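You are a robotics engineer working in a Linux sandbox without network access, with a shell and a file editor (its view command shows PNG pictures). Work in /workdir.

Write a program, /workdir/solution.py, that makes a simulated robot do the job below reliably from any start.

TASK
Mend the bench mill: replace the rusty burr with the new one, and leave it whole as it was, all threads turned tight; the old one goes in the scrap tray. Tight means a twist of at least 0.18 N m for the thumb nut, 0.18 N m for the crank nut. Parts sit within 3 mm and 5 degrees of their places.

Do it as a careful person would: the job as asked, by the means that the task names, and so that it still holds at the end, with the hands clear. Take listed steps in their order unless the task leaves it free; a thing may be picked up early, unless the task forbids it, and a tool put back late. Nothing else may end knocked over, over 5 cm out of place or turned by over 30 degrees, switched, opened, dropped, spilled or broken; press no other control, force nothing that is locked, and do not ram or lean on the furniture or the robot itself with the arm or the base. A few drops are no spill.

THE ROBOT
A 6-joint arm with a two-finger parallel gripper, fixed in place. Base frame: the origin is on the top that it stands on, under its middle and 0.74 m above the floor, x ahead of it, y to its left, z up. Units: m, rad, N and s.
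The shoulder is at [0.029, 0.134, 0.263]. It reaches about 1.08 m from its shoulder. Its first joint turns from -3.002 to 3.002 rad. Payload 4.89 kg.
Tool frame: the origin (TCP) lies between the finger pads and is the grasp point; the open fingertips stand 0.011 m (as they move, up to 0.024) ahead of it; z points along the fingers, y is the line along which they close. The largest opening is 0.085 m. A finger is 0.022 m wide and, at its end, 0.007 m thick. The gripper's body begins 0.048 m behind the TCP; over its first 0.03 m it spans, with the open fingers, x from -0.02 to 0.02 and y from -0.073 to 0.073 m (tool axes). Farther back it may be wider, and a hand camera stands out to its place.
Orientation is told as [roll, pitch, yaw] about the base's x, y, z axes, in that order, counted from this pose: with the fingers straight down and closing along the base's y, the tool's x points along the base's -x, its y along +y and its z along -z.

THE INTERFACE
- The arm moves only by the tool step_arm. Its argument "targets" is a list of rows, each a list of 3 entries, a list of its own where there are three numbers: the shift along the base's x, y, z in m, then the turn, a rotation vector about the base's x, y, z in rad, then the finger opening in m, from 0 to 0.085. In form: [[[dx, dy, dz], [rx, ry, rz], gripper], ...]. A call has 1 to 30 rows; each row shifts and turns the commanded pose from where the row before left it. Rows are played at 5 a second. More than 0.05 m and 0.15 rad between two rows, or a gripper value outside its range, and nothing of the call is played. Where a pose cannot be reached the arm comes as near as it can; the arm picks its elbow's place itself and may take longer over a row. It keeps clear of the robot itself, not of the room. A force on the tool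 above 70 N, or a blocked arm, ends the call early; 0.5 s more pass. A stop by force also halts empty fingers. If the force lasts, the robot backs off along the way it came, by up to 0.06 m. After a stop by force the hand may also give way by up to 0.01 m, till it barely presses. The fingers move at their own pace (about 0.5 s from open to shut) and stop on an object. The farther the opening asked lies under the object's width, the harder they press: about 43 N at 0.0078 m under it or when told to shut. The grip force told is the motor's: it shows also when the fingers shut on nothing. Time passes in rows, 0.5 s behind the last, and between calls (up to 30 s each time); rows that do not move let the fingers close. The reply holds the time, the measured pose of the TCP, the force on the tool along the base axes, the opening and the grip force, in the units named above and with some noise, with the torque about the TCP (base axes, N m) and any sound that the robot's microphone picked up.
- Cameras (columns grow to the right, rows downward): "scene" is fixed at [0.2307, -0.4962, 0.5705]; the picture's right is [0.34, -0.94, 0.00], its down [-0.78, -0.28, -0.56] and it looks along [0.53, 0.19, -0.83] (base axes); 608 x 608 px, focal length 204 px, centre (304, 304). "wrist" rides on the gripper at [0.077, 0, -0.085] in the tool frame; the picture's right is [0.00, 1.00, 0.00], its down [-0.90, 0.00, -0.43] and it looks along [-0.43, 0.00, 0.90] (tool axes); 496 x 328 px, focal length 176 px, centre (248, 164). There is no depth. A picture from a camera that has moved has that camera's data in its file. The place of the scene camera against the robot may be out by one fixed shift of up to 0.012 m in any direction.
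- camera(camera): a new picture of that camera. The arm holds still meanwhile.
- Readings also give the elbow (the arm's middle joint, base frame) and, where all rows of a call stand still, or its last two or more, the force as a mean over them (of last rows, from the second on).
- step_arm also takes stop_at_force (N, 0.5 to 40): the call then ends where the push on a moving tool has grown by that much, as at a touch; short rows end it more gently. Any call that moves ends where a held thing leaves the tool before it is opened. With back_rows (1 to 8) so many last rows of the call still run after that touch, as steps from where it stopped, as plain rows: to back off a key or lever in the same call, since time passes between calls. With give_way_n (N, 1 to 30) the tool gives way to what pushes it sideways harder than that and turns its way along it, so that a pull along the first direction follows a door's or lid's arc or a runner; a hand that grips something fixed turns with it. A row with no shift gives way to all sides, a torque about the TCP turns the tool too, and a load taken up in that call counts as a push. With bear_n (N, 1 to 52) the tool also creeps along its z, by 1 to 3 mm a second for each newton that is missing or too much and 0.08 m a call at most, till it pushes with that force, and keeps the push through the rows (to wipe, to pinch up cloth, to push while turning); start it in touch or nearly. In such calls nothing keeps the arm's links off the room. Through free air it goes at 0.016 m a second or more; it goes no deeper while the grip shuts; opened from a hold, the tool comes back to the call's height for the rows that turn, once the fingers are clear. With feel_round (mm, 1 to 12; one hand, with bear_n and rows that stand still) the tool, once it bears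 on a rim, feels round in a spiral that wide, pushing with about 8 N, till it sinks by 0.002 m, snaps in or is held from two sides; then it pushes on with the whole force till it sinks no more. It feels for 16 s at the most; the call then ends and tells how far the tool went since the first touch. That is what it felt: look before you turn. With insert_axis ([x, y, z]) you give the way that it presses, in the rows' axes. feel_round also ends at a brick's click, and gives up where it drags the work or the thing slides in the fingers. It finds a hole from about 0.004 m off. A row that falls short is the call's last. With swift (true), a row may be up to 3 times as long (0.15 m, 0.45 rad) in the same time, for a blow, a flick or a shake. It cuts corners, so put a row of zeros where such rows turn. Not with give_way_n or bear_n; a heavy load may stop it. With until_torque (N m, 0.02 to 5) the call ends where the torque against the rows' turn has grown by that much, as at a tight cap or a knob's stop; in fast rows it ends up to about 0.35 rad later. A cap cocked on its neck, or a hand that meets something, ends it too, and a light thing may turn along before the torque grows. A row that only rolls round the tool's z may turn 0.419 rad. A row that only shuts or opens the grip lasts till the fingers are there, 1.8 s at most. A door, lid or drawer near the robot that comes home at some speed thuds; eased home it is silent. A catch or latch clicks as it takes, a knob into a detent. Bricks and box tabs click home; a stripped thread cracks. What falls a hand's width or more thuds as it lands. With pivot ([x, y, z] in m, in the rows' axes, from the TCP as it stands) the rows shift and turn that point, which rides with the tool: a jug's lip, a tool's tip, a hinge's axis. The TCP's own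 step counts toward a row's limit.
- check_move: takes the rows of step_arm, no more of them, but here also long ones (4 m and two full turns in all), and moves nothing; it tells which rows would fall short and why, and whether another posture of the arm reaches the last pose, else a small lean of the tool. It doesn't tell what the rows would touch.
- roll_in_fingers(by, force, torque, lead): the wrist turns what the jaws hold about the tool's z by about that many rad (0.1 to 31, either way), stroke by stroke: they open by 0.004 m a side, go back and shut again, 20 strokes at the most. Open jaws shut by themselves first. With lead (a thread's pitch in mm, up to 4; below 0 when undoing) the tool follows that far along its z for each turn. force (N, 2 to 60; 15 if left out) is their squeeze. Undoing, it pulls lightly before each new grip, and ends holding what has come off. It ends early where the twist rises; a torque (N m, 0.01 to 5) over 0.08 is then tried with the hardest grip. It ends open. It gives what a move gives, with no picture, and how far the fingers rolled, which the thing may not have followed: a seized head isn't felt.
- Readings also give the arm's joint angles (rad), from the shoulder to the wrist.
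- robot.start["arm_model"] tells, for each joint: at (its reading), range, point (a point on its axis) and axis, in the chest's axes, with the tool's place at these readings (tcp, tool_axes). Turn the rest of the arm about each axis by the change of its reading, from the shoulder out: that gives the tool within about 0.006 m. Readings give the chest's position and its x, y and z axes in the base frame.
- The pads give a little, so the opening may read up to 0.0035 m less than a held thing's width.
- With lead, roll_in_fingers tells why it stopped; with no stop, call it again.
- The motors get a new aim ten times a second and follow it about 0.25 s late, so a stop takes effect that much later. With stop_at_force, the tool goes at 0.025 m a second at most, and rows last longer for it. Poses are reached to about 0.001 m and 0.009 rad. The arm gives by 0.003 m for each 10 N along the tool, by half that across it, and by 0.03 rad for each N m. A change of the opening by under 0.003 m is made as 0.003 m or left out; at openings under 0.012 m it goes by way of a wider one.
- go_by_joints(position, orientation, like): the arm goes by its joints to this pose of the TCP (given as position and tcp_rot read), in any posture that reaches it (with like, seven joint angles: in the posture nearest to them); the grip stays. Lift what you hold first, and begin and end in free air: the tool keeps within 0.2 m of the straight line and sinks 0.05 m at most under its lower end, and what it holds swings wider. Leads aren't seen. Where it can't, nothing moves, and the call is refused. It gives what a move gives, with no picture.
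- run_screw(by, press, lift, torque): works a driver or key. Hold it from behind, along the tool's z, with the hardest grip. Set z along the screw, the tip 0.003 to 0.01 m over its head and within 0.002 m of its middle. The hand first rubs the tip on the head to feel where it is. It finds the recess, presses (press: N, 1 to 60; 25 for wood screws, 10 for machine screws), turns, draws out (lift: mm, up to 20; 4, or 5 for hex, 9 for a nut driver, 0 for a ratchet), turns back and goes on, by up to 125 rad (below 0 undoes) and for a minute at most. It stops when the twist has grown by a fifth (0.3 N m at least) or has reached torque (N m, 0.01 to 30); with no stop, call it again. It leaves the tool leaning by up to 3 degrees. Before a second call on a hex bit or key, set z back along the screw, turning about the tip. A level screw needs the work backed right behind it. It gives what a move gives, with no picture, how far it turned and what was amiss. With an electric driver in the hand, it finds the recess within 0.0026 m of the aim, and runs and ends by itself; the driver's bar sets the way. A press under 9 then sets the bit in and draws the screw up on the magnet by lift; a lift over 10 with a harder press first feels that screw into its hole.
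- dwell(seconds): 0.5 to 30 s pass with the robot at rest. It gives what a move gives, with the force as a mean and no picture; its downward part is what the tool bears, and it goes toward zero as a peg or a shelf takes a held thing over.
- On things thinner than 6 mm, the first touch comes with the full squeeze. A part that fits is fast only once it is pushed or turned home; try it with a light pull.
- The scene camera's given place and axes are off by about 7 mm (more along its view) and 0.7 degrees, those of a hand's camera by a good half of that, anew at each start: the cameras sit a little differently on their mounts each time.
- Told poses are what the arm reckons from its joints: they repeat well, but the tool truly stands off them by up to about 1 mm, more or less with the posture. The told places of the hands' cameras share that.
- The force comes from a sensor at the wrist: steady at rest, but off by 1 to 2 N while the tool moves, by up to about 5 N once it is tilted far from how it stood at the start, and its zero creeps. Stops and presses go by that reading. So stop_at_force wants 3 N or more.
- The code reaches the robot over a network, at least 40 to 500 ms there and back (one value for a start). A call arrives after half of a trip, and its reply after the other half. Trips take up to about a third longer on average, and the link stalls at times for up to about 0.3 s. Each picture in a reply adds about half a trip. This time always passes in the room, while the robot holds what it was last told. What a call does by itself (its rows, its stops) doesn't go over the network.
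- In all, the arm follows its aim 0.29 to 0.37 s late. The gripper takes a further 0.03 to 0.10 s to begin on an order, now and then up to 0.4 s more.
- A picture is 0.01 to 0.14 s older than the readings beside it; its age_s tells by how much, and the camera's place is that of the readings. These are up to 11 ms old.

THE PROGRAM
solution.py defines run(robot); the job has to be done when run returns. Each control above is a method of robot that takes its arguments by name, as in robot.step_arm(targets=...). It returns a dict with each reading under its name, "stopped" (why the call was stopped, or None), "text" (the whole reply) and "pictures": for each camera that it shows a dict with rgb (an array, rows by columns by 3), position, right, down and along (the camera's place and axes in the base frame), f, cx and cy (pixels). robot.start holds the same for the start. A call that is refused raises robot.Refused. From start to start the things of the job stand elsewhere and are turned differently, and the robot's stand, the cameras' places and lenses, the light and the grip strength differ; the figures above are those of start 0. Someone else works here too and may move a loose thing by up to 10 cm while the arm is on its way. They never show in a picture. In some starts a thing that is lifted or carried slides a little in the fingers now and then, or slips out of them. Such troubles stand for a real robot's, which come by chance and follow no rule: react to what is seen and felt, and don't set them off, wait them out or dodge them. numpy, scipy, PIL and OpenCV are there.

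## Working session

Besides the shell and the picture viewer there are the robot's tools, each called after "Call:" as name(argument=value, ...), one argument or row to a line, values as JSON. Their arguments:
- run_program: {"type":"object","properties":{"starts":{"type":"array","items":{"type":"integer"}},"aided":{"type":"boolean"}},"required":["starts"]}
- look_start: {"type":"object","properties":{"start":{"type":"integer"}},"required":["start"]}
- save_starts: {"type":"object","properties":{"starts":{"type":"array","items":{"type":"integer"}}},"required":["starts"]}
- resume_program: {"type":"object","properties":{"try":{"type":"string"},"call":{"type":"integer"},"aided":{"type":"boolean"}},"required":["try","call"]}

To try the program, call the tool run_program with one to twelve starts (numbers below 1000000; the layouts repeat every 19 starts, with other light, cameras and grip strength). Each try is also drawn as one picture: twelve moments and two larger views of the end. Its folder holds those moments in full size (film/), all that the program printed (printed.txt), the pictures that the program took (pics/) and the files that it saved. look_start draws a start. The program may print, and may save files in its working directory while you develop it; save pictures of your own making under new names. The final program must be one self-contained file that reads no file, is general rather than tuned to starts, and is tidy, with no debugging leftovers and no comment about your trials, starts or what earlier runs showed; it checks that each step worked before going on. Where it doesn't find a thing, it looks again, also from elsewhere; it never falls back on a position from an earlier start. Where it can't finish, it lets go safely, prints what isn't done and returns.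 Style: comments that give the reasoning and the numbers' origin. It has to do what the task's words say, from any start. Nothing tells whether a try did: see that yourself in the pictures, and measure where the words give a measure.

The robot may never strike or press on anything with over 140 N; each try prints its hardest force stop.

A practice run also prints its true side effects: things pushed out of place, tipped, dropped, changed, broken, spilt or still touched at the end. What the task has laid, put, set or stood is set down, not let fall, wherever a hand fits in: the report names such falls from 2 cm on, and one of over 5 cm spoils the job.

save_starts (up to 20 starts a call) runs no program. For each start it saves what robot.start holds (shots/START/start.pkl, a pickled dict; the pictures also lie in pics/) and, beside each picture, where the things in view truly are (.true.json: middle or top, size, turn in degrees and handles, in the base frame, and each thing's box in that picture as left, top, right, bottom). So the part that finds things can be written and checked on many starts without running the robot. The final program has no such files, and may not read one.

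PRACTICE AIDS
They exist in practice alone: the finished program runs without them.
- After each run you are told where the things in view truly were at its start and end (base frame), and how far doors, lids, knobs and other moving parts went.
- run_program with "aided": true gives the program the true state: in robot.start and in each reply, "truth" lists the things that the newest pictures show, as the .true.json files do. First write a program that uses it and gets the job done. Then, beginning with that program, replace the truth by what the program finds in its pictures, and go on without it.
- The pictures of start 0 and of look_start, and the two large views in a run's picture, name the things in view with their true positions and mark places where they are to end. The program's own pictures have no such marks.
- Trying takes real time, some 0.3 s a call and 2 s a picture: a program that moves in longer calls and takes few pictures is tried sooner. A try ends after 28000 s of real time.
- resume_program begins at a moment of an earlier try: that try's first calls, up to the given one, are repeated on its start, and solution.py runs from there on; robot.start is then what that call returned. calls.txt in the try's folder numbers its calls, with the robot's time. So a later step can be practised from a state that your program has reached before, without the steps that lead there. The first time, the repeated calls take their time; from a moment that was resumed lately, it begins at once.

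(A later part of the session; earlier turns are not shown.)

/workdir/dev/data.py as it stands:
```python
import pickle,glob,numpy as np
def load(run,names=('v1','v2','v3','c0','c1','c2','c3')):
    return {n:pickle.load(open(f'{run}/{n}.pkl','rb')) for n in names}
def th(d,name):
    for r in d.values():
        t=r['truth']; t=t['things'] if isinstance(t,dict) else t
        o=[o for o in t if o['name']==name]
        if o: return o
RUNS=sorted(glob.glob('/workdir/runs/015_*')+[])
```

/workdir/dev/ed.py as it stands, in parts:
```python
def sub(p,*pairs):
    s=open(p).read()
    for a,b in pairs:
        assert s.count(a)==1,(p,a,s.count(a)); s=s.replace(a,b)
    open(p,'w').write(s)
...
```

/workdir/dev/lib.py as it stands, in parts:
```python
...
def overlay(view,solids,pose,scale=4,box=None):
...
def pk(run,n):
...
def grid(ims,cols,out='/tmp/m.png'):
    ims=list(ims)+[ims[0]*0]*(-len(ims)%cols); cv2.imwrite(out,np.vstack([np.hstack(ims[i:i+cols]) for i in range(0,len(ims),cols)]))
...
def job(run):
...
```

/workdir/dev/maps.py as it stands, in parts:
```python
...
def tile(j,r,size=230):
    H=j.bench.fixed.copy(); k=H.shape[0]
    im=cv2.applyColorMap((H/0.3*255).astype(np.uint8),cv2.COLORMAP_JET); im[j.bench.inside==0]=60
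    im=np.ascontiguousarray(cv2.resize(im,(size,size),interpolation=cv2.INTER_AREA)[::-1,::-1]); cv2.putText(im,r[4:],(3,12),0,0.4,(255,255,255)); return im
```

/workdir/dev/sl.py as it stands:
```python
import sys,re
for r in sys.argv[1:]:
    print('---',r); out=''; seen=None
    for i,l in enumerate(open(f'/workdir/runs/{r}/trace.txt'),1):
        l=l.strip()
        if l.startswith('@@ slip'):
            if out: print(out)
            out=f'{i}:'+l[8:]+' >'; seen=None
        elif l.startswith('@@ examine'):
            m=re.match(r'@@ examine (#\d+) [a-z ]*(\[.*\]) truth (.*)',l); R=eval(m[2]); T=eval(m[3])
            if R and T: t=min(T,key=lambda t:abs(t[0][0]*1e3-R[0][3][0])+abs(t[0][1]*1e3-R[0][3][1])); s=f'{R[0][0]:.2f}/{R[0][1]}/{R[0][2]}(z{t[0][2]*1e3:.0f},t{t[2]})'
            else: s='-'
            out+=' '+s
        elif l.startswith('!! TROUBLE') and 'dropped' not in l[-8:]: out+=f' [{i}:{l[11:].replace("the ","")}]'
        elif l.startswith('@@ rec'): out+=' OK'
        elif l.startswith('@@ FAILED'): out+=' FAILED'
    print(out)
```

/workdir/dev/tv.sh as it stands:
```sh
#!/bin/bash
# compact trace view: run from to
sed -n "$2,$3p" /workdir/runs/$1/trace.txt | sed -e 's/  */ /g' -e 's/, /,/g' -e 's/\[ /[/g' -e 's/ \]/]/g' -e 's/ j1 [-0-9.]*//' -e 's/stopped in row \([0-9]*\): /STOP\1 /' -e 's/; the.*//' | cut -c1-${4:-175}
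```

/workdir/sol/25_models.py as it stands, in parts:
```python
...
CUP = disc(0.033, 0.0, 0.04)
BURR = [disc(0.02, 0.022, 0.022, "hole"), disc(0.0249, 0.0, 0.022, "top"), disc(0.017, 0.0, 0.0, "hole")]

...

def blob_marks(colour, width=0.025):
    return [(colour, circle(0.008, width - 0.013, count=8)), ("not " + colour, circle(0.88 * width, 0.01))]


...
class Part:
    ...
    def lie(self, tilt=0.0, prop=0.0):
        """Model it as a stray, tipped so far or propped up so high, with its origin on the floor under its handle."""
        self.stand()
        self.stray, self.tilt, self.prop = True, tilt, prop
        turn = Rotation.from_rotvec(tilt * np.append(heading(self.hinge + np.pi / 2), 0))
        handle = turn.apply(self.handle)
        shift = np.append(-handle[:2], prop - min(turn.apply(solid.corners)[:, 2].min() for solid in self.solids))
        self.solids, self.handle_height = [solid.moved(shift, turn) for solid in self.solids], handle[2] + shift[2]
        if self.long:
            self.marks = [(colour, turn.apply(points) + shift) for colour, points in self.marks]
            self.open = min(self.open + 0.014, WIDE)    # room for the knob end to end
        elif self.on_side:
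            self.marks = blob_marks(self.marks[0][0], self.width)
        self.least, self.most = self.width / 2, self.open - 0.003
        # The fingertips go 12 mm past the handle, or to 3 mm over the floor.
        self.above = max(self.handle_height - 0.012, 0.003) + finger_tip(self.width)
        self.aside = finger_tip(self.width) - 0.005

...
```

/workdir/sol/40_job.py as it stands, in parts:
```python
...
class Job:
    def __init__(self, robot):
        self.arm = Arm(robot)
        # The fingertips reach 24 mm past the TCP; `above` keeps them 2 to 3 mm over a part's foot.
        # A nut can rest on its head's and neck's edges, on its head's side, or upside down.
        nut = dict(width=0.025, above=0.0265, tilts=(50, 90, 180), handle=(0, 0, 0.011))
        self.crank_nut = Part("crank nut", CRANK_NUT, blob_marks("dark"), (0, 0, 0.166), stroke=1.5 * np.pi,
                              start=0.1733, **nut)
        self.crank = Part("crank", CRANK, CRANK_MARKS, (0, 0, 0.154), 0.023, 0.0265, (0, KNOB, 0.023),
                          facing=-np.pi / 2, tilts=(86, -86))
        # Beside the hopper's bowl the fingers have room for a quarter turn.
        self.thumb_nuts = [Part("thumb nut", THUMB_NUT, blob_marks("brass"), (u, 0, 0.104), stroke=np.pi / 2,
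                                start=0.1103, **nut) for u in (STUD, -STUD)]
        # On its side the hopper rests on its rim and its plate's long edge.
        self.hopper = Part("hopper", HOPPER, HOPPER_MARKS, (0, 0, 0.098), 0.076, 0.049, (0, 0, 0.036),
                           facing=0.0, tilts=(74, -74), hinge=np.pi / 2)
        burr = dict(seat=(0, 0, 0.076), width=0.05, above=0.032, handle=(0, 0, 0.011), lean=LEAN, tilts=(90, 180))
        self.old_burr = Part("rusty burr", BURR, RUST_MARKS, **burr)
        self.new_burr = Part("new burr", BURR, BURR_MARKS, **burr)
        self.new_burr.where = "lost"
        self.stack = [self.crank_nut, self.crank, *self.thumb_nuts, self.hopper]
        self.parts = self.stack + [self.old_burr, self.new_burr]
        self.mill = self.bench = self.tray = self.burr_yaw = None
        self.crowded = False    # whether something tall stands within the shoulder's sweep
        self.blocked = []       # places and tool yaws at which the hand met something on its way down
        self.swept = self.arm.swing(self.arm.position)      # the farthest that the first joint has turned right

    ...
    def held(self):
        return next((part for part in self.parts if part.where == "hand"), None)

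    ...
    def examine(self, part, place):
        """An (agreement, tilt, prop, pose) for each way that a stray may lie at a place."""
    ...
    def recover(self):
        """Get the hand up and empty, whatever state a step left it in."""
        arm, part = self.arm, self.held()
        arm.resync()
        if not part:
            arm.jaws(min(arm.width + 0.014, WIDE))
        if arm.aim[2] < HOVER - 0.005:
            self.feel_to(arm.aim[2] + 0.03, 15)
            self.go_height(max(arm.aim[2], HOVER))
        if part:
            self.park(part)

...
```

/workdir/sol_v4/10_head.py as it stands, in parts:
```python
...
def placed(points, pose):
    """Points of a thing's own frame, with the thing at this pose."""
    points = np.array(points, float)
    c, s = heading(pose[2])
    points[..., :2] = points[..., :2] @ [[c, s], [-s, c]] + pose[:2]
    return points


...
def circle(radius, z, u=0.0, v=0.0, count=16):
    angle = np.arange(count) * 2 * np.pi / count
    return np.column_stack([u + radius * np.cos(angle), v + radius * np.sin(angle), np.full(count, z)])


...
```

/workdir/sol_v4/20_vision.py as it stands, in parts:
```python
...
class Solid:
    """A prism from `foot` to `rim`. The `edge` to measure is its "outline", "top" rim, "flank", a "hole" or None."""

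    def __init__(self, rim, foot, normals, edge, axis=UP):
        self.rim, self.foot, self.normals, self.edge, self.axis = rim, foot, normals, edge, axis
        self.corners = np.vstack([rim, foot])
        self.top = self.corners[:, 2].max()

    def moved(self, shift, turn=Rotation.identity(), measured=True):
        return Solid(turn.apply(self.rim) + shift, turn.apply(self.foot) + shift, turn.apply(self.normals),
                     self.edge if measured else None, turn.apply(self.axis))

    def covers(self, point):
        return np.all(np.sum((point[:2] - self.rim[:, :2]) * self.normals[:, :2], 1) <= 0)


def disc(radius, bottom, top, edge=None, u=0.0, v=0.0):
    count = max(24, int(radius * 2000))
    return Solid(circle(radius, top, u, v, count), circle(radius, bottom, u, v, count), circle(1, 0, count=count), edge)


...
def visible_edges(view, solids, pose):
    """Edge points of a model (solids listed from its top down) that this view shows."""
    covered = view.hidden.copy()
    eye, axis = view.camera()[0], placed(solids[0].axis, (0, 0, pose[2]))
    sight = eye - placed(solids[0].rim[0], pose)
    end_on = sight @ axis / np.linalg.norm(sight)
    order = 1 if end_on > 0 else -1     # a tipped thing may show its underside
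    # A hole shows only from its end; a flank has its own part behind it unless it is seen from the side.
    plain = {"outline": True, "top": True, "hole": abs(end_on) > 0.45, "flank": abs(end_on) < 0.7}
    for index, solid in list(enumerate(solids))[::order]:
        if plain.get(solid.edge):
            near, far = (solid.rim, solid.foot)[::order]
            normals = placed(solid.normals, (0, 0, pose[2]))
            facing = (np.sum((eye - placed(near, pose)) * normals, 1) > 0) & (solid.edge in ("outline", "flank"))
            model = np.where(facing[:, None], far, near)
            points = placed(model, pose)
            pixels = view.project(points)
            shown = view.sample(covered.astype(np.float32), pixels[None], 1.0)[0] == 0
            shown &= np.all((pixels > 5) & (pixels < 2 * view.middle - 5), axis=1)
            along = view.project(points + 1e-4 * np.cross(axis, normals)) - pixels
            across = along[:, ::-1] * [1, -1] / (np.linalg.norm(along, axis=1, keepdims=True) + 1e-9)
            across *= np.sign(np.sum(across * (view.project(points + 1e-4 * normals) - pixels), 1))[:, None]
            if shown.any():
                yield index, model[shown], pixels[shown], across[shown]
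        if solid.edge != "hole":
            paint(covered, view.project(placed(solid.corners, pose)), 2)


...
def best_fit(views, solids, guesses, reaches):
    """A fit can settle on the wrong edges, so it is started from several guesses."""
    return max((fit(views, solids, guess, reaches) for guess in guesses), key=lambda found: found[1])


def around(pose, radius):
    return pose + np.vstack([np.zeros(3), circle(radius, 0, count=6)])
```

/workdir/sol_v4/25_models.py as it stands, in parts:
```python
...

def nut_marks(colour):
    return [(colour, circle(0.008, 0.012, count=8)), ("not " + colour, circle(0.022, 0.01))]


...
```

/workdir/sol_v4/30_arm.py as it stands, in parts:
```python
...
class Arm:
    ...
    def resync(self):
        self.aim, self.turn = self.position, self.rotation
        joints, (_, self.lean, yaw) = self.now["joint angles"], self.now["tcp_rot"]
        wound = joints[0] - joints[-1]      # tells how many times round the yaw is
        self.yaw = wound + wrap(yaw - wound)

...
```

Call:
run_program(
  starts=[201,204],
  aided=true,
)

```text
start 201: the program crashed; ended at 1628 s after 791 calls; force stops 1, the hardest at 91 N; side effects: none; picture: runs/036_start201/film.png
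truly, at the start (base frame, m): bench mill middle [0.468, -0.348, 0.089], turned 13.0 degrees; grinding cone middle [0.468, -0.348, 0.086], turned 13.0 degrees; burr middle [0.268, -0.341, 0.011], turned 102.0 degrees; copper hopper middle [0.468, -0.348, 0.123], turned 13.0 degrees; mill crank middle [0.459, -0.307, 0.173], turned 103.0 degrees; thumb nut middle [0.398, -0.365, 0.112], turned 13.0 degrees; thumb nut middle [0.538, -0.331, 0.112], turned 13.0 degrees; crank nut middle [0.468, -0.348, 0.174], turned 13.0 degrees; rusty burr middle [0.468, -0.348, 0.087], turned 13.0 degrees; burr scrap top [0.702, -0.38, 0.004], turned 0.0 degrees; scrap tray middle [0.702, -0.38, 0.013], turned 0.0 degrees; leaflet middle [0.645, -0.07, 0.133], turned -1.0 degrees; white grounds cup middle [0.587, -0.595, 0.019], turned -14.0 degrees
truly, at the end (base frame, m): bench mill middle [0.47, -0.349, 0.089], turned 14.0 degrees; grinding cone middle [0.47, -0.349, 0.086], turned 14.0 degrees; burr middle [0.3, -0.51, 0.024], turned 107.0 degrees; copper hopper middle [0.47, -0.349, 0.123], turned 14.0 degrees; mill crank middle [0.46, -0.308, 0.173], turned 104.0 degrees; thumb nut middle [0.4, -0.366, 0.112], turned 14.0 degrees; thumb nut middle [0.54, -0.332, 0.112], turned 14.0 degrees; crank nut middle [0.47, -0.349, 0.174], turned 14.0 degrees; rusty burr middle [0.471, -0.35, 0.087], turned 13.0 degrees; burr scrap top [0.702, -0.38, 0.004], turned 0.0 degrees; leaflet middle [0.645, -0.07, 0.133], turned -1.0 degrees; scrap tray middle [0.702, -0.38, 0.013], turned 0.0 degrees; white grounds cup middle [0.587, -0.595, 0.019], turned -14.0 degrees
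Trouble: the new burr is not where the fingers shut.
Trouble: the new burr is not where the fingers shut.
Trouble: the arm did not get to where it was sent.
Trouble: the new burr is not where the fingers shut.
Trouble: the hand has no room at the new burr.
Trouble: the new burr is not where the fingers shut.
Traceback (most recent call last):
  File "solution.py", line 1607, in run
    s.persist(s.pick,b); place,yaw=s.free_spot(b)
    ~~~~~~~~~^^^^^^^^^^
  File "solution.py", line 1549, in _p
    return _persist(s,step,*parts)
  File "solution.py", line 1452, in persist
    raise Trouble("eight tries at a step failed")
<run_path>.Trouble: eight tries at a step failed

During handling of the above exception, another exception occurred:

Traceback (most recent call last):
  File "solution.py", line 1614, in run
    _w('@@ FAILED',t); s.recover()
                       ~~~~~~~~~^^
  File "solution.py", line 1439, in recover
    self.go_height(max(arm.aim[2], HOVER))
    ~~~~~~~~~~~~~~^^^^^^^^^^^^^^^^^^^^^^^^
  File "solution.py", line 744, in go_height
    self.go((np.append(self.arm.aim[:2], z), self.arm.yaw, self.arm.lean))
    ~~~~~~~^^^^^^^^^^^^^^^^^^^^^^^^^^^^^^^^^^^^^^^^^^^^^^^^^^^^^^^^^^^^^^^
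  File "solution.py", line 741, in go
    raise Trouble("the arm did not get to where it was sent")
<run_path>.Trouble: the arm did not get to where it was sent

start 204: the program ran to its end; ended at 2118 s after 774 calls; force stops 0; side effects: none; picture: runs/036_start204/film.png
truly, at the start (base frame, m): bench mill middle [0.505, -0.275, 0.089], turned -4.0 degrees; burr middle [0.418, -0.522, 0.011], turned -90.0 degrees; copper hopper middle [0.505, -0.275, 0.123], turned -4.0 degrees; mill crank middle [0.508, -0.233, 0.173], turned 86.0 degrees; thumb nut middle [0.433, -0.271, 0.112], turned -4.0 degrees; thumb nut middle [0.577, -0.28, 0.112], turned -4.0 degrees; crank nut middle [0.505, -0.275, 0.174], turned -4.0 degrees; rusty burr middle [0.505, -0.275, 0.087], turned -4.0 degrees; burr scrap top [0.752, -0.33, 0.004], turned 0.0 degrees
truly, at the end (base frame, m): bench mill middle [0.503, -0.277, 0.089], turned -4.0 degrees; burr middle [0.528, -0.444, 0.011], turned 126.0 degrees; copper hopper middle [0.503, -0.277, 0.123], turned -4.0 degrees; thumb nut middle [0.431, -0.272, 0.112], turned -4.0 degrees; thumb nut middle [0.575, -0.281, 0.112], turned -4.0 degrees; rusty burr middle [0.502, -0.277, 0.087], turned -4.0 degrees; white grounds cup middle [0.637, -0.545, 0.019], turned -14.0 degrees; scrap tray middle [0.752, -0.33, 0.013], turned 0.0 degrees; leaflet middle [0.654, -0.013, 0.133], turned -12.0 degrees
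Trouble: the hand has no room at the new burr.
Trouble: the hand has no room at the new burr.
Trouble: the new burr is not where the fingers shut.
Trouble: the arm did not get to where it was sent.
```

```bash
cd /workdir; python3 dev/sl.py 036_start201 036_start204 | cut -c1-900; grep -n -E "passed its limit|blocked|did not get" runs/036_start20*/trace.txt | cut -c1-250
```

```text
--- 036_start201
56:new burr 0.075 -0.85 > 0.90/180/0(z11,t180) [118:new burr is not where fingers shut] 0.85/180/0(z11,t180) - - 0.58/0/8(z25,t90) 0.59/0/32(z25,t90) 0.33/90/0(z25,t90) 0.58/90/0(z25,t90) 0.29/90/0(z25,t90) - 0.20/90/0(z25,t90) 0.37/90/0(z25,t90) 0.59/90/0(z25,t90) 0.48/90/0(z25,t90) 0.47/90/0(z25,t90) - 0.15/90/0(z25,t90) - - 0.59/90/0(z25,t90) 0.60/90/0(z25,t90) 0.41/90/0(z25,t90) 0.36/90/0(z25,t90) 0.41/90/0(z25,t90) 0.41/90/0(z25,t90) 0.29/90/0(z25,t90) 0.61/90/0(z25,t90) 0.32/90/0(z25,t90) 0.46/90/0(z25,t90) - - 0.46/90/0(z25,t90) [1228:new burr is not where fingers shut] [1232:arm did not get to where it was sent] [1233:eight tries at a step failed] FAILED 0.42/90/0(z25,t90) 0.39/90/0(z25,t90) - 0.43/90/0(z25,t90) 0.31/90/0(z25,t90) 0.49/90/0(z25,t90) 0.58/90/0(z25,t90) 0.59/0/24(z25,t90) 0.35/90/0(z25,t90) 0.46/90/0(z25,t90) - - [1568:arm did not get to where it was sent] [1572:ne
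--- 036_start204
54:new burr 0.075 -0.85 > - 0.51/90/0(z25,t90) 0.26/90/0(z25,t90) - 0.46/90/0(z25,t90) 0.53/90/0(z25,t90) 0.43/90/0(z25,t90) 0.60/90/0(z25,t90) 0.61/90/0(z25,t90) 0.40/90/0(z25,t90) 0.54/90/0(z25,t90) 0.38/90/0(z25,t90) 0.43/90/0(z25,t90) - 0.69/90/0(z25,t90) [657:hand has no room at new burr] 0.54/90/0(z25,t90) 0.53/90/0(z25,t90) 0.45/90/0(z25,t90) - - 0.46/90/0(z25,t90) 0.41/90/0(z25,t90) 0.46/90/0(z25,t90) 0.54/90/0(z25,t90) - - 0.44/90/0(z25,t90) 0.75/90/0(z25,t90) 0.93/0/0(z11,t0) OK
1168:new burr 0.13 -1.45 > 0.86/180/0(z11,t180) 0.58/90/0(z25,t90) 0.43/90/0(z25,t90) 0.27/90/0(z25,t90) 0.60/90/0(z25,t90) 0.56/90/0(z25,t90) - - 0.54/90/0(z25,t90) 0.42/90/0(z25,t90) 0.53/90/0(z25,t90) 0.39/90/0(z25,t90) 0.70/90/0(z25,t90) [1689:hand has no room at new burr] 0.49/90/0(z25,t90) - 0.48/90/0(z25,t90) 0.58/90/0(z25,t90) - 0.47/90/0(z25,t90) - - 0.46/90/0(z25,t90) - - 0.41/90/0(z25,t90) 0.58/90/0(z25,t90) 0.48/90/0(z25,t90) [2177:arm did not get to where it was sent] - [2182:new burr is not where fingers shut] [2186:arm did not get to where it was sent] [2187:eight tries at a step failed] FAILED - 0.36/90/0(z25,t90) 0.50/90/0(z25,t90) 0.52/90/0(z25,t90) 0.47/90/0(z25,t90) 0.50/90/0(z25,t90) 0.54/90/0(z25,t90) 0.63/90/0(z25,t90) - 0.65/90/0(z25,t90) 0.97/0/0(z11,t0)
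2694:new burr 0.12 -1.3 > 0.94/0/0(z11,t0) OK
runs/036_start201/trace.txt:175:#73 151.6 grasp<take [ 212.7 -236.1   23.8] [0.002, 0.63, 0.562] F [-2.5, -1.8, 0.8] Mz 0.08 w 0.0483 j1 -0.967  stopped in row 1: the force on the tool passed its limit at 91 N (the readings are from af  
runs/036_start201/trace.txt:1232:!! TROUBLE the arm did not get to where it was sent
runs/036_start201/trace.txt:1567:#482 1122.9 go<travel [186.8 -96.1 431.9] [0.005, -0.002, -1.023] F [1.3, 0.8, -0.6] Mz -0.01 w 0.0851 j1 -1.663  stopped in row 14: the arm was blocked; the commanded pose is now the measured one  
runs/036_start201/trace.txt:1568:!! TROUBLE the arm did not get to where it was sent
runs/036_start201/trace.txt:2289:!! TROUBLE the arm did not get to where it was sent
runs/036_start201/trace.txt:2291:!! TROUBLE the arm did not get to where it was sent
runs/036_start201/trace.txt:2301:!! TROUBLE the arm did not get to where it was sent
runs/036_start204/trace.txt:2177:!! TROUBLE the arm did not get to where it was sent
runs/036_start204/trace.txt:2186:!! TROUBLE the arm did not get to where it was sent
```

```bash
cd /workdir; f(){ dev/tv.sh $1 $2 $3 215 | grep -v -E "search|best_fit|PIC"; }; f 036_start201 105 182; echo ...; f 036_start201 1215 1240; echo ...; f 036_start201 2280 2302; echo; f 036_start204 2170 2190
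```

```text
@@ examine #41 new burr [(0.9,180,0,[234,-287,0]),(0.6,0,0,[234,-288,0])] truth [([0.235,-0.287,0.011],-166.0,180)]
#43 103.5 go<travel [239.2 -288.1 73.3] [-0.002,0.319,-0.209] F [0.1,0.6,0.6] Mz 0.05 w 0.0653 
#44 107.8 feel_to<feel_to [239.3 -288.5 24.] [-0.002,0.319,-0.209] F [0.4,0.3,0.7] Mz 0.06 w 0.0653 stop_at_force 
#45 109.7 grasp<take [239.6 -288.7 26.4] [-0.002,0.317,-0.209] F [0.5,1.4,8.3] Mz 0.03 w 0.0184 
!! TROUBLE the new burr is not where the fingers shut
#46 111.3 recover<persist [239.6 -288.7 26.4] [0.0,0.317,-0.209] F [-0.3,0.4,0.2] Mz 0.04 w 0.0323 
#47 114.2 feel_to<feel_to [239.4 -288.2 53.5] [0.0,0.317,-0.209] F [-0.4,-0.2,0.3] Mz 0.0 w 0.0323 stop_at_force 
#48 116.1 go<go_height [239.6 -288.3 246.9] [-0.004,0.316,-0.209] F [-0.3,0.5,0.0] Mz 0.02 w 0.0323 
#49 121.7 go<travel [315.8 -241.2 297.] [0.004,0.0,-2.589] F [-0.3,0.5,0.2] Mz 0.0 w 0.0851 
#52 126.9 go<travel [205.2 -240.4 102.3] [0.003,0.0,2.665] F [-0.5,-0.5,0.5] Mz 0.01 w 0.0851 
#54 132.3 go<travel [205.4 -240.5 102.1] [0.005,-0.002,-1.529] F [-0.3,0.0,0.1] Mz 0.01 w 0.0851 
#56 137.7 go<travel [205.6 -240.6 102.5] [0.007,-0.002,0.571] F [0.3,0.5,0.1] Mz 0.0 w 0.0851 
@@ examine #57 new burr [(0.847,180,0,[205,-241,0]),(0.598,0,0,[205,-241,0])] truth [([0.205,-0.241,0.011],-165.0,180)]
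#71 145.7 go<travel [211.6 -236.1 70.7] [0.003,0.629,0.565] F [-1.5,0.2,0.3] Mz 0.16 w 0.0653 
#72 149.9 feel_to<feel_to [211.8 -236.7 21.3] [0.003,0.629,0.565] F [-1.3,0.8,0.5] Mz 0.18 w 0.0653 stop_at_force 
#73 151.6 grasp<take [212.7 -236.1 23.8] [0.002,0.63,0.562] F [-2.5,-1.8,0.8] Mz 0.08 w 0.0483 STOP1 the force on the tool passed its limit at 91 N (the readings are from af 
#74 153.8 feel_to<feel_to [213.2 -236.5 44.] [0.0,0.63,0.562] F [-1.4,0.5,-1.2] Mz 0.13 w 0.0483 stop_at_force 
#78 158.2 go<travel [277.2 -452.4 68.8] [-0.007,0.634,-0.365] F [0.4,-0.1,-1.3] Mz 0.05 w 0.0483 
#79 162.4 feel_to<feel_to [276.6 -452.4 23.7] [-0.005,0.634,-0.363] F [-0.1,-0.5,0.6] Mz 0.01 w 0.0483 stop_at_force STOP17 the force on the tool changed by as much as was asked
#80 163.6 set_down<park [276.5 -452.4 23.7] [-0.005,0.634,-0.363] F [-0.5,-0.2,0.0] Mz 0.03 w 0.0648 
#81 164.9 go<go_height [277.5 -452.1 73.6] [-0.005,0.632,-0.363] F [-0.4,0.1,-0.6] Mz 0.02 w 0.0648 
#82 171.4 go<travel [350.4 -410.9 300.] [0.004,-0.002,-2.705] F [0.0,0.2,-0.2] Mz 0.0 w 0.0851 
...
@@ examine #350 new burr [(0.463,90,0,[589,-609,112])] truth [([0.267,-0.506,0.025],158.0,90)]
#386 858.7 go<travel [147.5 -202.8 325.1] [-0.003,0.628,-0.473] F [1.1,0.1,-1.8] Mz 0.09 w 0.0653 
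#387 865.6 feel_to<feel_to [147.4 -203.7 236.1] [-0.003,0.63,-0.471] F [0.4,-0.2,-0.3] Mz 0.07 w 0.0653 stop_at_force 
#388 872.5 feel_to<feel_to [147.4 -202.8 146.2] [-0.003,0.63,-0.471] F [1.2,-0.6,-0.5] Mz 0.06 w 0.0653 stop_at_force 
#389 875.7 feel_to<feel_to [147.5 -203.1 114.6] [-0.003,0.63,-0.471] F [0.7,-0.4,-0.3] Mz 0.07 w 0.0653 stop_at_force 
#390 877.0 feel_to<feel_to [147.5 -203.1 114.6] [-0.003,0.63,-0.471] F [0.9,-0.3,-0.6] Mz 0.08 w 0.0653 stop_at_force 
#391 879.3 grasp<take [151.4 -206.9 121.6] [-0.004,0.627,-0.48] F [9.1,-3.9,22.2] Mz -0.06 w 0.0224 
!! TROUBLE the new burr is not where the fingers shut
#392 881.5 recover<persist [151.9 -208.3 122.1] [-0.005,0.628,-0.477] F [0.6,-0.3,-0.8] Mz 0.04 w 0.0365 
#393 882.8 feel_to<feel_to [151.9 -208.3 122.1] [-0.005,0.628,-0.477] F [0.7,-0.2,-0.9] Mz 0.05 w 0.0365 stop_at_force 
#394 884.2 go<go_height [152.2 -207.7 220.] [-0.006,0.625,-0.476] F [0.4,0.1,-1.6] Mz 0.04 w 0.0365 
!! TROUBLE the arm did not get to where it was sent
!! TROUBLE eight tries at a step failed
@@ FAILED eight tries at a step failed
#395 885.5 recover [152.2 -208. 220.7] [-0.005,0.628,-0.477] F [0.6,0.1,-1.6] Mz 0.05 w 0.0504 
#396 888.4 feel_to<feel_to [152.2 -208.3 250.7] [-0.005,0.627,-0.477] F [0.7,-0.7,-0.7] Mz 0.0 w 0.0504 stop_at_force 
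#397 889.5 go<go_height [152.1 -208.3 250.6] [-0.005,0.628,-0.477] F [0.7,-0.6,-0.9] Mz 0.01 w 0.0504 
== pick new burr
#398 895.1 go<travel [233.3 -170.9 300.5] [0.004,0.005,-2.73] F [0.1,0.3,-0.6] Mz -0.01 w 0.0851 
...
@@ examine #713 new burr [(0.605,90,0,[381,-314,284])] truth [([0.3,-0.51,0.024],107.0,90)]
@@ examine #714 new burr [] truth [([0.3,-0.51,0.024],107.0,90)]
#715 1601.3 go<travel [286.7 -301.1 403.2] [-0.002,0.0,2.979] F [1.0,0.8,-0.6] Mz -0.01 w 0.0848 
#716 1604.2 go<travel [239.5 -300.4 435.6] [-0.009,-0.003,1.792] F [1.1,0.1,-0.2] Mz 0.0 w 0.0848 
!! TROUBLE the arm did not get to where it was sent
#717 1609.3 go<travel [146.5 -103.9 446.8] [0.002,0.003,-2.03] F [1.2,1.3,-0.1] Mz -0.01 w 0.0848 
!! TROUBLE the arm did not get to where it was sent
#719 1614.7 go<travel [377.7 -309.8 83.8] [0.001,-0.316,-0.902] F [0.0,1.3,0.1] Mz -0.03 w 0.0648 
#720 1618.9 feel_to<feel_to [377.9 -309.8 34.1] [0.001,-0.316,-0.902] F [0.5,0.7,0.5] Mz -0.03 w 0.0648 stop_at_force 
#721 1620.6 grasp<take [373.6 -307.7 36.4] [-0.005,-0.309,-0.901] F [-13.1,6.8,11.1] Mz 0.04 w 0.0189 
!! TROUBLE the new burr is not where the fingers shut
!! TROUBLE eight tries at a step failed
@@ FAILED eight tries at a step failed
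#722 1622.9 recover [373.4 -307.5 36.4] [-0.005,-0.305,-0.902] F [-0.2,0.7,-0.1] Mz -0.02 w 0.0328 
#723 1625.8 feel_to<feel_to [378. -309.7 63.7] [0.005,-0.312,-0.906] F [0.1,0.8,-0.3] Mz -0.05 w 0.0333 stop_at_force 
#724 1627.6 go<go_height [377.9 -309.5 247.] [0.007,-0.318,-0.906] F [-0.2,1.3,-0.3] Mz -0.05 w 0.0333 
!! TROUBLE the arm did not get to where it was sent

@@ examine #545 new burr [(0.476,90,0,[421,-326,86])] truth [([0.455,-0.479,0.025],90.0,90)]
#547 1655.4 go<travel [310.8 -284.4 326.1] [0.003,0.002,-0.716] F [0.7,-0.6,-0.1] Mz -0.02 w 0.0851 
#548 1661.8 go<travel [126.9 -165.4 326.4] [-0.002,0.0,2.183] F [0.7,-0.3,0.0] Mz -0.03 w 0.0851 
!! TROUBLE the arm did not get to where it was sent
@@ examine #548 new burr [] truth [([0.455,-0.479,0.025],90.0,90)]
#550 1670.0 go<travel [587.8 -220.4 83.8] [0.002,-0.312,-2.037] F [-0.1,-0.1,0.6] Mz -0.05 w 0.0652 
#551 1674.6 feel_to<feel_to [587.7 -220. 33.6] [0.002,-0.312,-2.037] F [-0.8,0.2,0.3] Mz 0.0 w 0.0652 stop_at_force 
#552 1676.5 grasp<take [591.5 -218.2 36.3] [0.007,-0.306,-2.04] F [10.5,5.2,4.2] Mz -0.01 w 0.0177 
!! TROUBLE the new burr is not where the fingers shut
#553 1679.1 recover<persist [592.4 -217.9 36.5] [0.012,-0.305,-2.04] F [-0.5,-0.2,0.0] Mz -0.05 w 0.0315 
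#554 1682.4 feel_to<feel_to [588.4 -220.3 63.2] [-0.007,-0.312,-2.033] F [-0.5,-0.3,-0.4] Mz -0.04 w 0.0315 stop_at_force 
#555 1684.6 go<go_height [588. -220.2 246.6] [-0.005,-0.312,-2.034] F [-1.1,0.4,-1.0] Mz -0.03 w 0.0315 
!! TROUBLE the arm did not get to where it was sent
!! TROUBLE eight tries at a step failed
@@ FAILED eight tries at a step failed
#556 1686.3 recover [588.1 -219.9 247.4] [-0.007,-0.312,-2.033] F [-0.6,0.2,-0.5] Mz -0.03 w 0.0456 
== pick new burr
```

```bash
cd /workdir; grep "@@ examine" runs/036_start204/trace.txt | head -16 | cut -c1-200;  grep "@@ examine" runs/036_start201/trace.txt | head -14 | cut -c1-200
```

```text
@@ examine #38 new burr [(0.884, 180, 0, [439, -496, 0]), (0.598, 0, 0, [439, -496, 0])] truth []
@@ examine #56 new burr [(0.51, 90, 0, [440, -488, 2]), (0.293, 180, 0, [450, -483, 0])] truth [([0.441, -0.488, 0.025], -90.0, 90)]
@@ examine #64 new burr [(0.259, 90, 0, [586, -323, 60])] truth [([0.441, -0.488, 0.025], -90.0, 90)]
@@ examine #72 new burr [] truth [([0.441, -0.488, 0.025], -90.0, 90)]
@@ examine #82 new burr [(0.456, 90, 0, [409, -320, -3])] truth [([0.441, -0.488, 0.025], -90.0, 90)]
@@ examine #90 new burr [(0.531, 90, 0, [489, -329, 87])] truth [([0.441, -0.488, 0.025], -90.0, 90)]
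@@ examine #98 new burr [(0.429, 90, 0, [592, -324, 267])] truth [([0.441, -0.488, 0.025], -90.0, 90)]
@@ examine #110 new burr [(0.605, 90, 0, [507, -88, 270])] truth [([0.441, -0.488, 0.025], -90.0, 90)]
@@ examine #119 new burr [(0.612, 90, 0, [563, -81, 78])] truth [([0.441, -0.488, 0.025], -90.0, 90)]
@@ examine #127 new burr [(0.395, 90, 0, [623, -541, 25])] truth [([0.441, -0.488, 0.025], -90.0, 90)]
@@ examine #138 new burr [(0.544, 90, 0, [834, -125, 168])] truth [([0.441, -0.488, 0.025], -90.0, 90)]
@@ examine #146 new burr [(0.376, 90, 0, [696, -372, 61])] truth [([0.441, -0.488, 0.025], -90.0, 90)]
@@ examine #154 new burr [(0.429, 90, 0, [618, -539, 2])] truth [([0.441, -0.488, 0.025], -90.0, 90)]
@@ examine #165 new burr [] truth [([0.441, -0.488, 0.025], -90.0, 90)]
@@ examine #174 new burr [(0.687, 90, 0, [528, -73, 79])] truth [([0.441, -0.488, 0.025], -90.0, 90)]
@@ examine #187 new burr [(0.544, 90, 0, [601, -230, 175])] truth [([0.441, -0.488, 0.025], -90.0, 90)]
@@ examine #41 new burr [(0.9, 180, 0, [234, -287, 0]), (0.6, 0, 0, [234, -288, 0])] truth [([0.235, -0.287, 0.011], -166.0, 180)]
@@ examine #57 new burr [(0.847, 180, 0, [205, -241, 0]), (0.598, 0, 0, [205, -241, 0])] truth [([0.205, -0.241, 0.011], -165.0, 180)]
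@@ examine #90 new burr [(0.892, 180, 0, [268, -449, 0]), (0.6, 0, 0, [268, -449, 0])] truth []
@@ examine #119 new burr [(0.904, 180, 0, [269, -469, 0]), (0.6, 0, 0, [268, -469, 0])] truth []
@@ examine #138 new burr [(0.581, 0, 8, [271, -454, 0]), (0.565, 90, 0, [265, -468, 74])] truth [([0.266, -0.468, 0.025], -15.0, 90)]
@@ examine #146 new burr [(0.587, 0, 32, [260, -490, 0]), (0.585, 90, 0, [266, -468, 252])] truth [([0.266, -0.468, 0.025], -15.0, 90)]
@@ examine #154 new burr [(0.333, 90, 0, [393, -402, 27])] truth [([0.266, -0.468, 0.025], -15.0, 90)]
@@ examine #164 new burr [(0.585, 90, 0, [264, -470, 72]), (0.584, 0, 24, [271, -450, 0])] truth [([0.266, -0.468, 0.025], -15.0, 90)]
@@ examine #172 new burr [(0.293, 90, 0, [401, -420, 99])] truth [([0.266, -0.468, 0.025], -15.0, 90)]
@@ examine #180 new burr [] truth [([0.266, -0.468, 0.025], -15.0, 90)]
@@ examine #192 new burr [(0.204, 90, 0, [486, -215, 23])] truth [([0.266, -0.468, 0.025], -15.0, 90)]
@@ examine #200 new burr [(0.367, 90, 0, [645, -421, 38])] truth [([0.266, -0.468, 0.025], -15.0, 90)]
@@ examine #208 new burr [(0.592, 90, 0, [265, -468, 253]), (0.584, 0, 24, [271, -452, 0])] truth [([0.266, -0.468, 0.025], -15.0, 90)]
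@@ examine #218 new burr [(0.476, 90, 0, [583, -600, 99])] truth [([0.266, -0.468, 0.025], -15.0, 90)]
```

```bash
cd /workdir; cat > /tmp/t9.py <<'E'
exec(open('/workdir/dev/lib.py').read())
def pics(run,n):
    T=open(f'/workdir/runs/{run}/trace.txt').read()
    return [k for k in map(int,re.findall(r'#(\d+) PIC (?:examine|circle_over)',T)) if k<=n][-3:]
ims=[]
for run,n,c,yaw in [('036_start204',56,(.441,-.488),0),('036_start201',138,(.266,-.468),75),('035_start204',1634,(.388,-.151),78)]:
    j=job(run); b=j.new_burr; b.lie(np.pi/2); vs=[pk(run,k) for k in pics(run,n)]
    for fl in (0,180):
        p,a=best_fit(vs,b.solids,around(np.array([*c,np.radians(yaw+fl)]),0.002),(5,3,2,1.5)); print(p*[1e3,1e3,57.3],a)
    for v in vs: ims.append(overlay(v,b.solids,p,5,(400,400)))
grid(ims,3)
E
python3 /tmp/t9.py
```

```text
Traceback (most recent call last):
  File "/tmp/t9.py", line 7, in <module>
    j=job(run); b=j.new_burr; b.lie(np.pi/2); vs=[pk(run,k) for k in pics(run,n)]
  File "<string>", line 47, in job
TypeError: 'NoneType' object is not subscriptable
```

View /tmp/m.png

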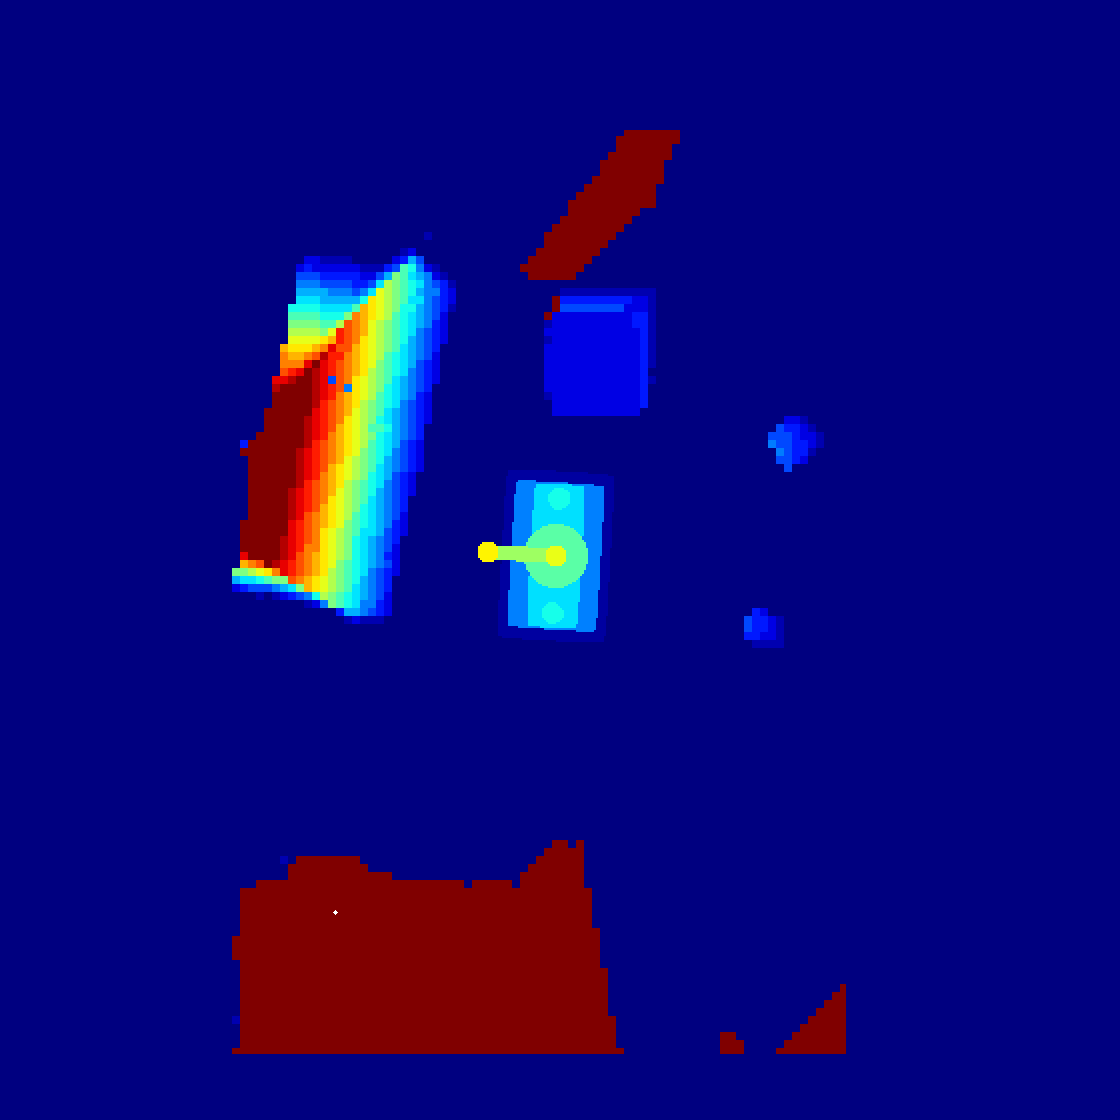

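```bash
cd /workdir; sed -i "s/r'#(\\\\d+) PIC hover'/r'#(\\\\d+) PIC (?:hover|pick)'/" dev/lib.py; grep -n "PIC (?:hover" dev/lib.py | cut -c1-60; python3 /tmp/t9.py
```

```text
47:    ns=[int(x) for x in re.findall(r'#(\d+) PIC survey',T
[ 441.06 -487.51   -2.16] 0.5374149659863946
[ 441.06 -487.51  177.85] 0.5374149659863946
[ 264.71 -468.47   75.63] 0.5714285714285714
[ 264.69 -469.42  257.05] 0.5102040816326531
[ 388.31 -151.08   77.73] 0.6492537313432836
[ 388.31 -151.08  257.75] 0.6492537313432836
```

View /tmp/m.png

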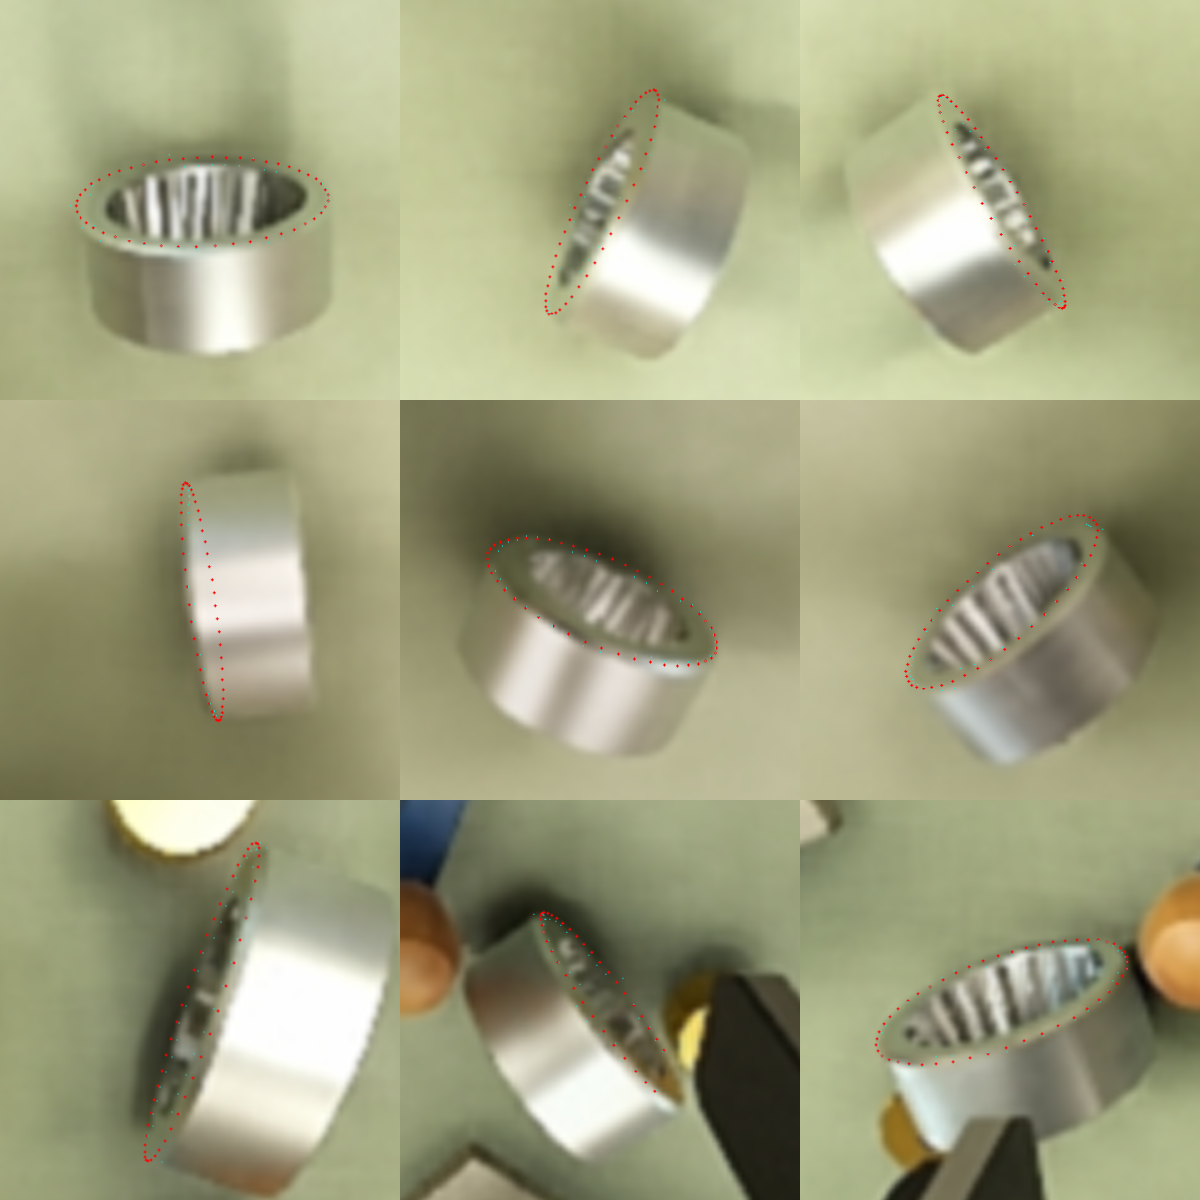

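```bash
cd /workdir; python3 - <<'E'
exec(open('dev/ed.py').read())
sub('sol/20_vision.py',
 ('''    """A prism from `foot` to `rim`. The `edge` to measure is its "outline", "top" rim, "flank", a "hole" or None."""
''','''    """A prism from `foot` to `rim`. Its `edge` to measure is "outline", "top", "polished", "flank", "hole" or None."""
'''),
 ('''    plain = {"outline": True, "top": True, "hole"''','''    plain = {"outline": True, "top": True, "polished": True, "hole"'''),
 ('''            facing = (np.sum((eye - placed(near, pose)) * normals, 1) > 0) & (solid.edge in ("outline", "flank"))
            model = np.where(facing[:, None], far, near)
''','''            facing = np.sum((eye - placed(near, pose)) * normals, 1) > 0
            model = np.where(facing[:, None], far, near) if solid.edge in ("outline", "flank") else near
            if solid.edge == "polished" and abs(axis[2]) < 0.5:     # only what faces up does not mirror the table
                model, normals = np.vstack([near[facing], far[facing]]), np.tile(normals[facing], (2, 1))
'''))
sub('sol/25_models.py',
 ('disc(0.0249, 0.0, 0.022, "top")','disc(0.0249, 0.0, 0.022, "polished")'),
 ('''def blob_marks(colour, width=0.025):
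    return [(colour, circle(0.008, width - 0.013, count=8)), ("not " + colour, circle(0.88 * width, 0.01))]
''','''def nut_marks(colour):
    return [(colour, circle(0.008, 0.012, count=8)), ("not " + colour, circle(0.022, 0.01))]
'''),
 ('''        elif self.on_side:
            self.marks = blob_marks(self.marks[0][0], self.width)
''','''        elif self.on_side and not self.stroke:      # a burr is then no ring but a blob, like a nut at any tilt
            self.marks = [(self.marks[0][0], circle(0.007, 0.04, count=8))] + 3 * self.marks[-1:]
'''),
 ('''or to 3 mm over the floor.
        self.above = max(self.handle_height - 0.012, 0.003)''','''or to 5 mm over the floor, of which a lean takes 2.5.
        self.above = max(self.handle_height - 0.012, 0.005)'''))
s=open('sol/40_job.py').read().replace('blob_marks','nut_marks'); open('sol/40_job.py','w').write(s)
sub('sol/40_job.py',
 ('''        arm, part = self.arm, self.held()
        arm.resync()
''','''        arm, part = self.arm, self.held()
'''))
E
cat > /tmp/t10.py <<'E'
exec(open('/workdir/dev/lib.py').read())
for run in sys.argv[1:]:
    j=job(run); T=open(f'/workdir/runs/{run}/trace.txt').read()
    pics=[int(x) for x in re.findall(r'#(\d+) PIC (?:examine|circle_over)',T)]; true=[]; false=[]; seen=set()
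    for m in re.finditer(r'@@ examine #(\d+) new burr (\[\(.*\]) truth (\[\(.*)',T):
        n=int(m[1]); vs=[pk(run,k) for k in pics if k<=n][-3:]; place=np.array(vs[0].arm['position']); t=eval(m[3])[0]
        key=(tuple((place[:2]/.02).round()),t[1])
        if key in seen: continue
        seen.add(key)
        b=j.new_burr; b.pose=np.zeros(3); b.where='lost'; j.circle_over=lambda *a: vs
        r=sorted(j.examine(b,place),key=lambda q:-q[0]); d=np.hypot(*(place[:2]-t[0][:2]))
        s=[(round(float(a),2),int(np.degrees(tl)),int(1e3*np.hypot(*(p[:2]-t[0][:2])))) for a,tl,h,p in r[:2]]
        (true if d<0.04 else false).append((n,t[2],s) if d<0.04 else s[0][:2] if s else None)
    print(run,'TRUE',true); print('FALSE',[f for f in false if f],sum(f is None for f in false))
E
python3 /tmp/t10.py 036_start201 & python3 /tmp/t10.py 036_start204 035_start204; wait
```

```text
036_start201 TRUE [(41, 180, [(0.89, 180, 0), (0.6, 0, 1)]), (57, 180, [(0.85, 180, 0), (0.6, 0, 0)]), (138, 90, [(0.6, 90, 1), (0.58, 0, 14)]), (146, 90, [(0.65, 90, 1), (0.59, 0, 23)]), (164, 90, [(0.68, 90, 1), (0.58, 0, 22)]), (208, 90, [(0.62, 90, 0), (0.58, 0, 17)]), (259, 90, [(0.69, 90, 0), (0.58, 0, 18)]), (267, 90, [(0.64, 90, 1), (0.58, 0, 18)]), (450, 90, [(0.68, 90, 0), (0.33, 180, 2)]), (458, 90, [(0.64, 90, 0), (0.59, 0, 19)]), (498, 90, [(0.69, 90, 0), (0.58, 0, 15)]), (596, 90, [(0.66, 90, 0), (0.58, 0, 16)])]
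FALSE [(0.28, 90), (0.21, 90), (0.41, 90), (0.36, 90), (0.18, 90), (0.26, 90), (0.32, 90), (0.33, 90), (0.27, 90), (0.35, 90), (0.49, 90), (0.48, 90), (0.35, 90), (0.27, 90), (0.25, 90), (0.31, 90), (0.25, 90), (0.22, 90), (0.24, 90), (0.22, 90), (0.45, 90), (0.4, 90), (0.57, 90), (0.33, 90), (0.19, 90), (0.22, 90), (0.32, 90)] 7
Still running in the background as job /tmp/bash_jobs.1000/79b80c534e47 (pid 11369).
```

```bash
tail -4 /tmp/bash_jobs.1000/79b80c534e47/stdout; cat /tmp/bash_jobs.1000/79b80c534e47/stderr
```

```text
036_start201 TRUE [(41, 180, [(0.89, 180, 0), (0.6, 0, 1)]), (57, 180, [(0.85, 180, 0), (0.6, 0, 0)]), (138, 90, [(0.6, 90, 1), (0.58, 0, 14)]), (146, 90, [(0.65, 90, 1), (0.59, 0, 23)]), (164, 90, [(0.68, 90, 1), (0.58, 0, 22)]), (208, 90, [(0.62, 90, 0), (0.58, 0, 17)]), (259, 90, [(0.69, 90, 0), (0.58, 0, 18)]), (267, 90, [(0.64, 90, 1), (0.58, 0, 18)]), (450, 90, [(0.68, 90, 0), (0.33, 180, 2)]), (458, 90, [(0.64, 90, 0), (0.59, 0, 19)]), (498, 90, [(0.69, 90, 0), (0.58, 0, 15)]), (596, 90, [(0.66, 90, 0), (0.58, 0, 16)])]
FALSE [(0.28, 90), (0.21, 90), (0.41, 90), (0.36, 90), (0.18, 90), (0.26, 90), (0.32, 90), (0.33, 90), (0.27, 90), (0.35, 90), (0.49, 90), (0.48, 90), (0.35, 90), (0.27, 90), (0.25, 90), (0.31, 90), (0.25, 90), (0.22, 90), (0.24, 90), (0.22, 90), (0.45, 90), (0.4, 90), (0.57, 90), (0.33, 90), (0.19, 90), (0.22, 90), (0.32, 90)] 7
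bash: line 489: 11374 Killed                     python3 /tmp/t10.py 036_start204 035_start204
```

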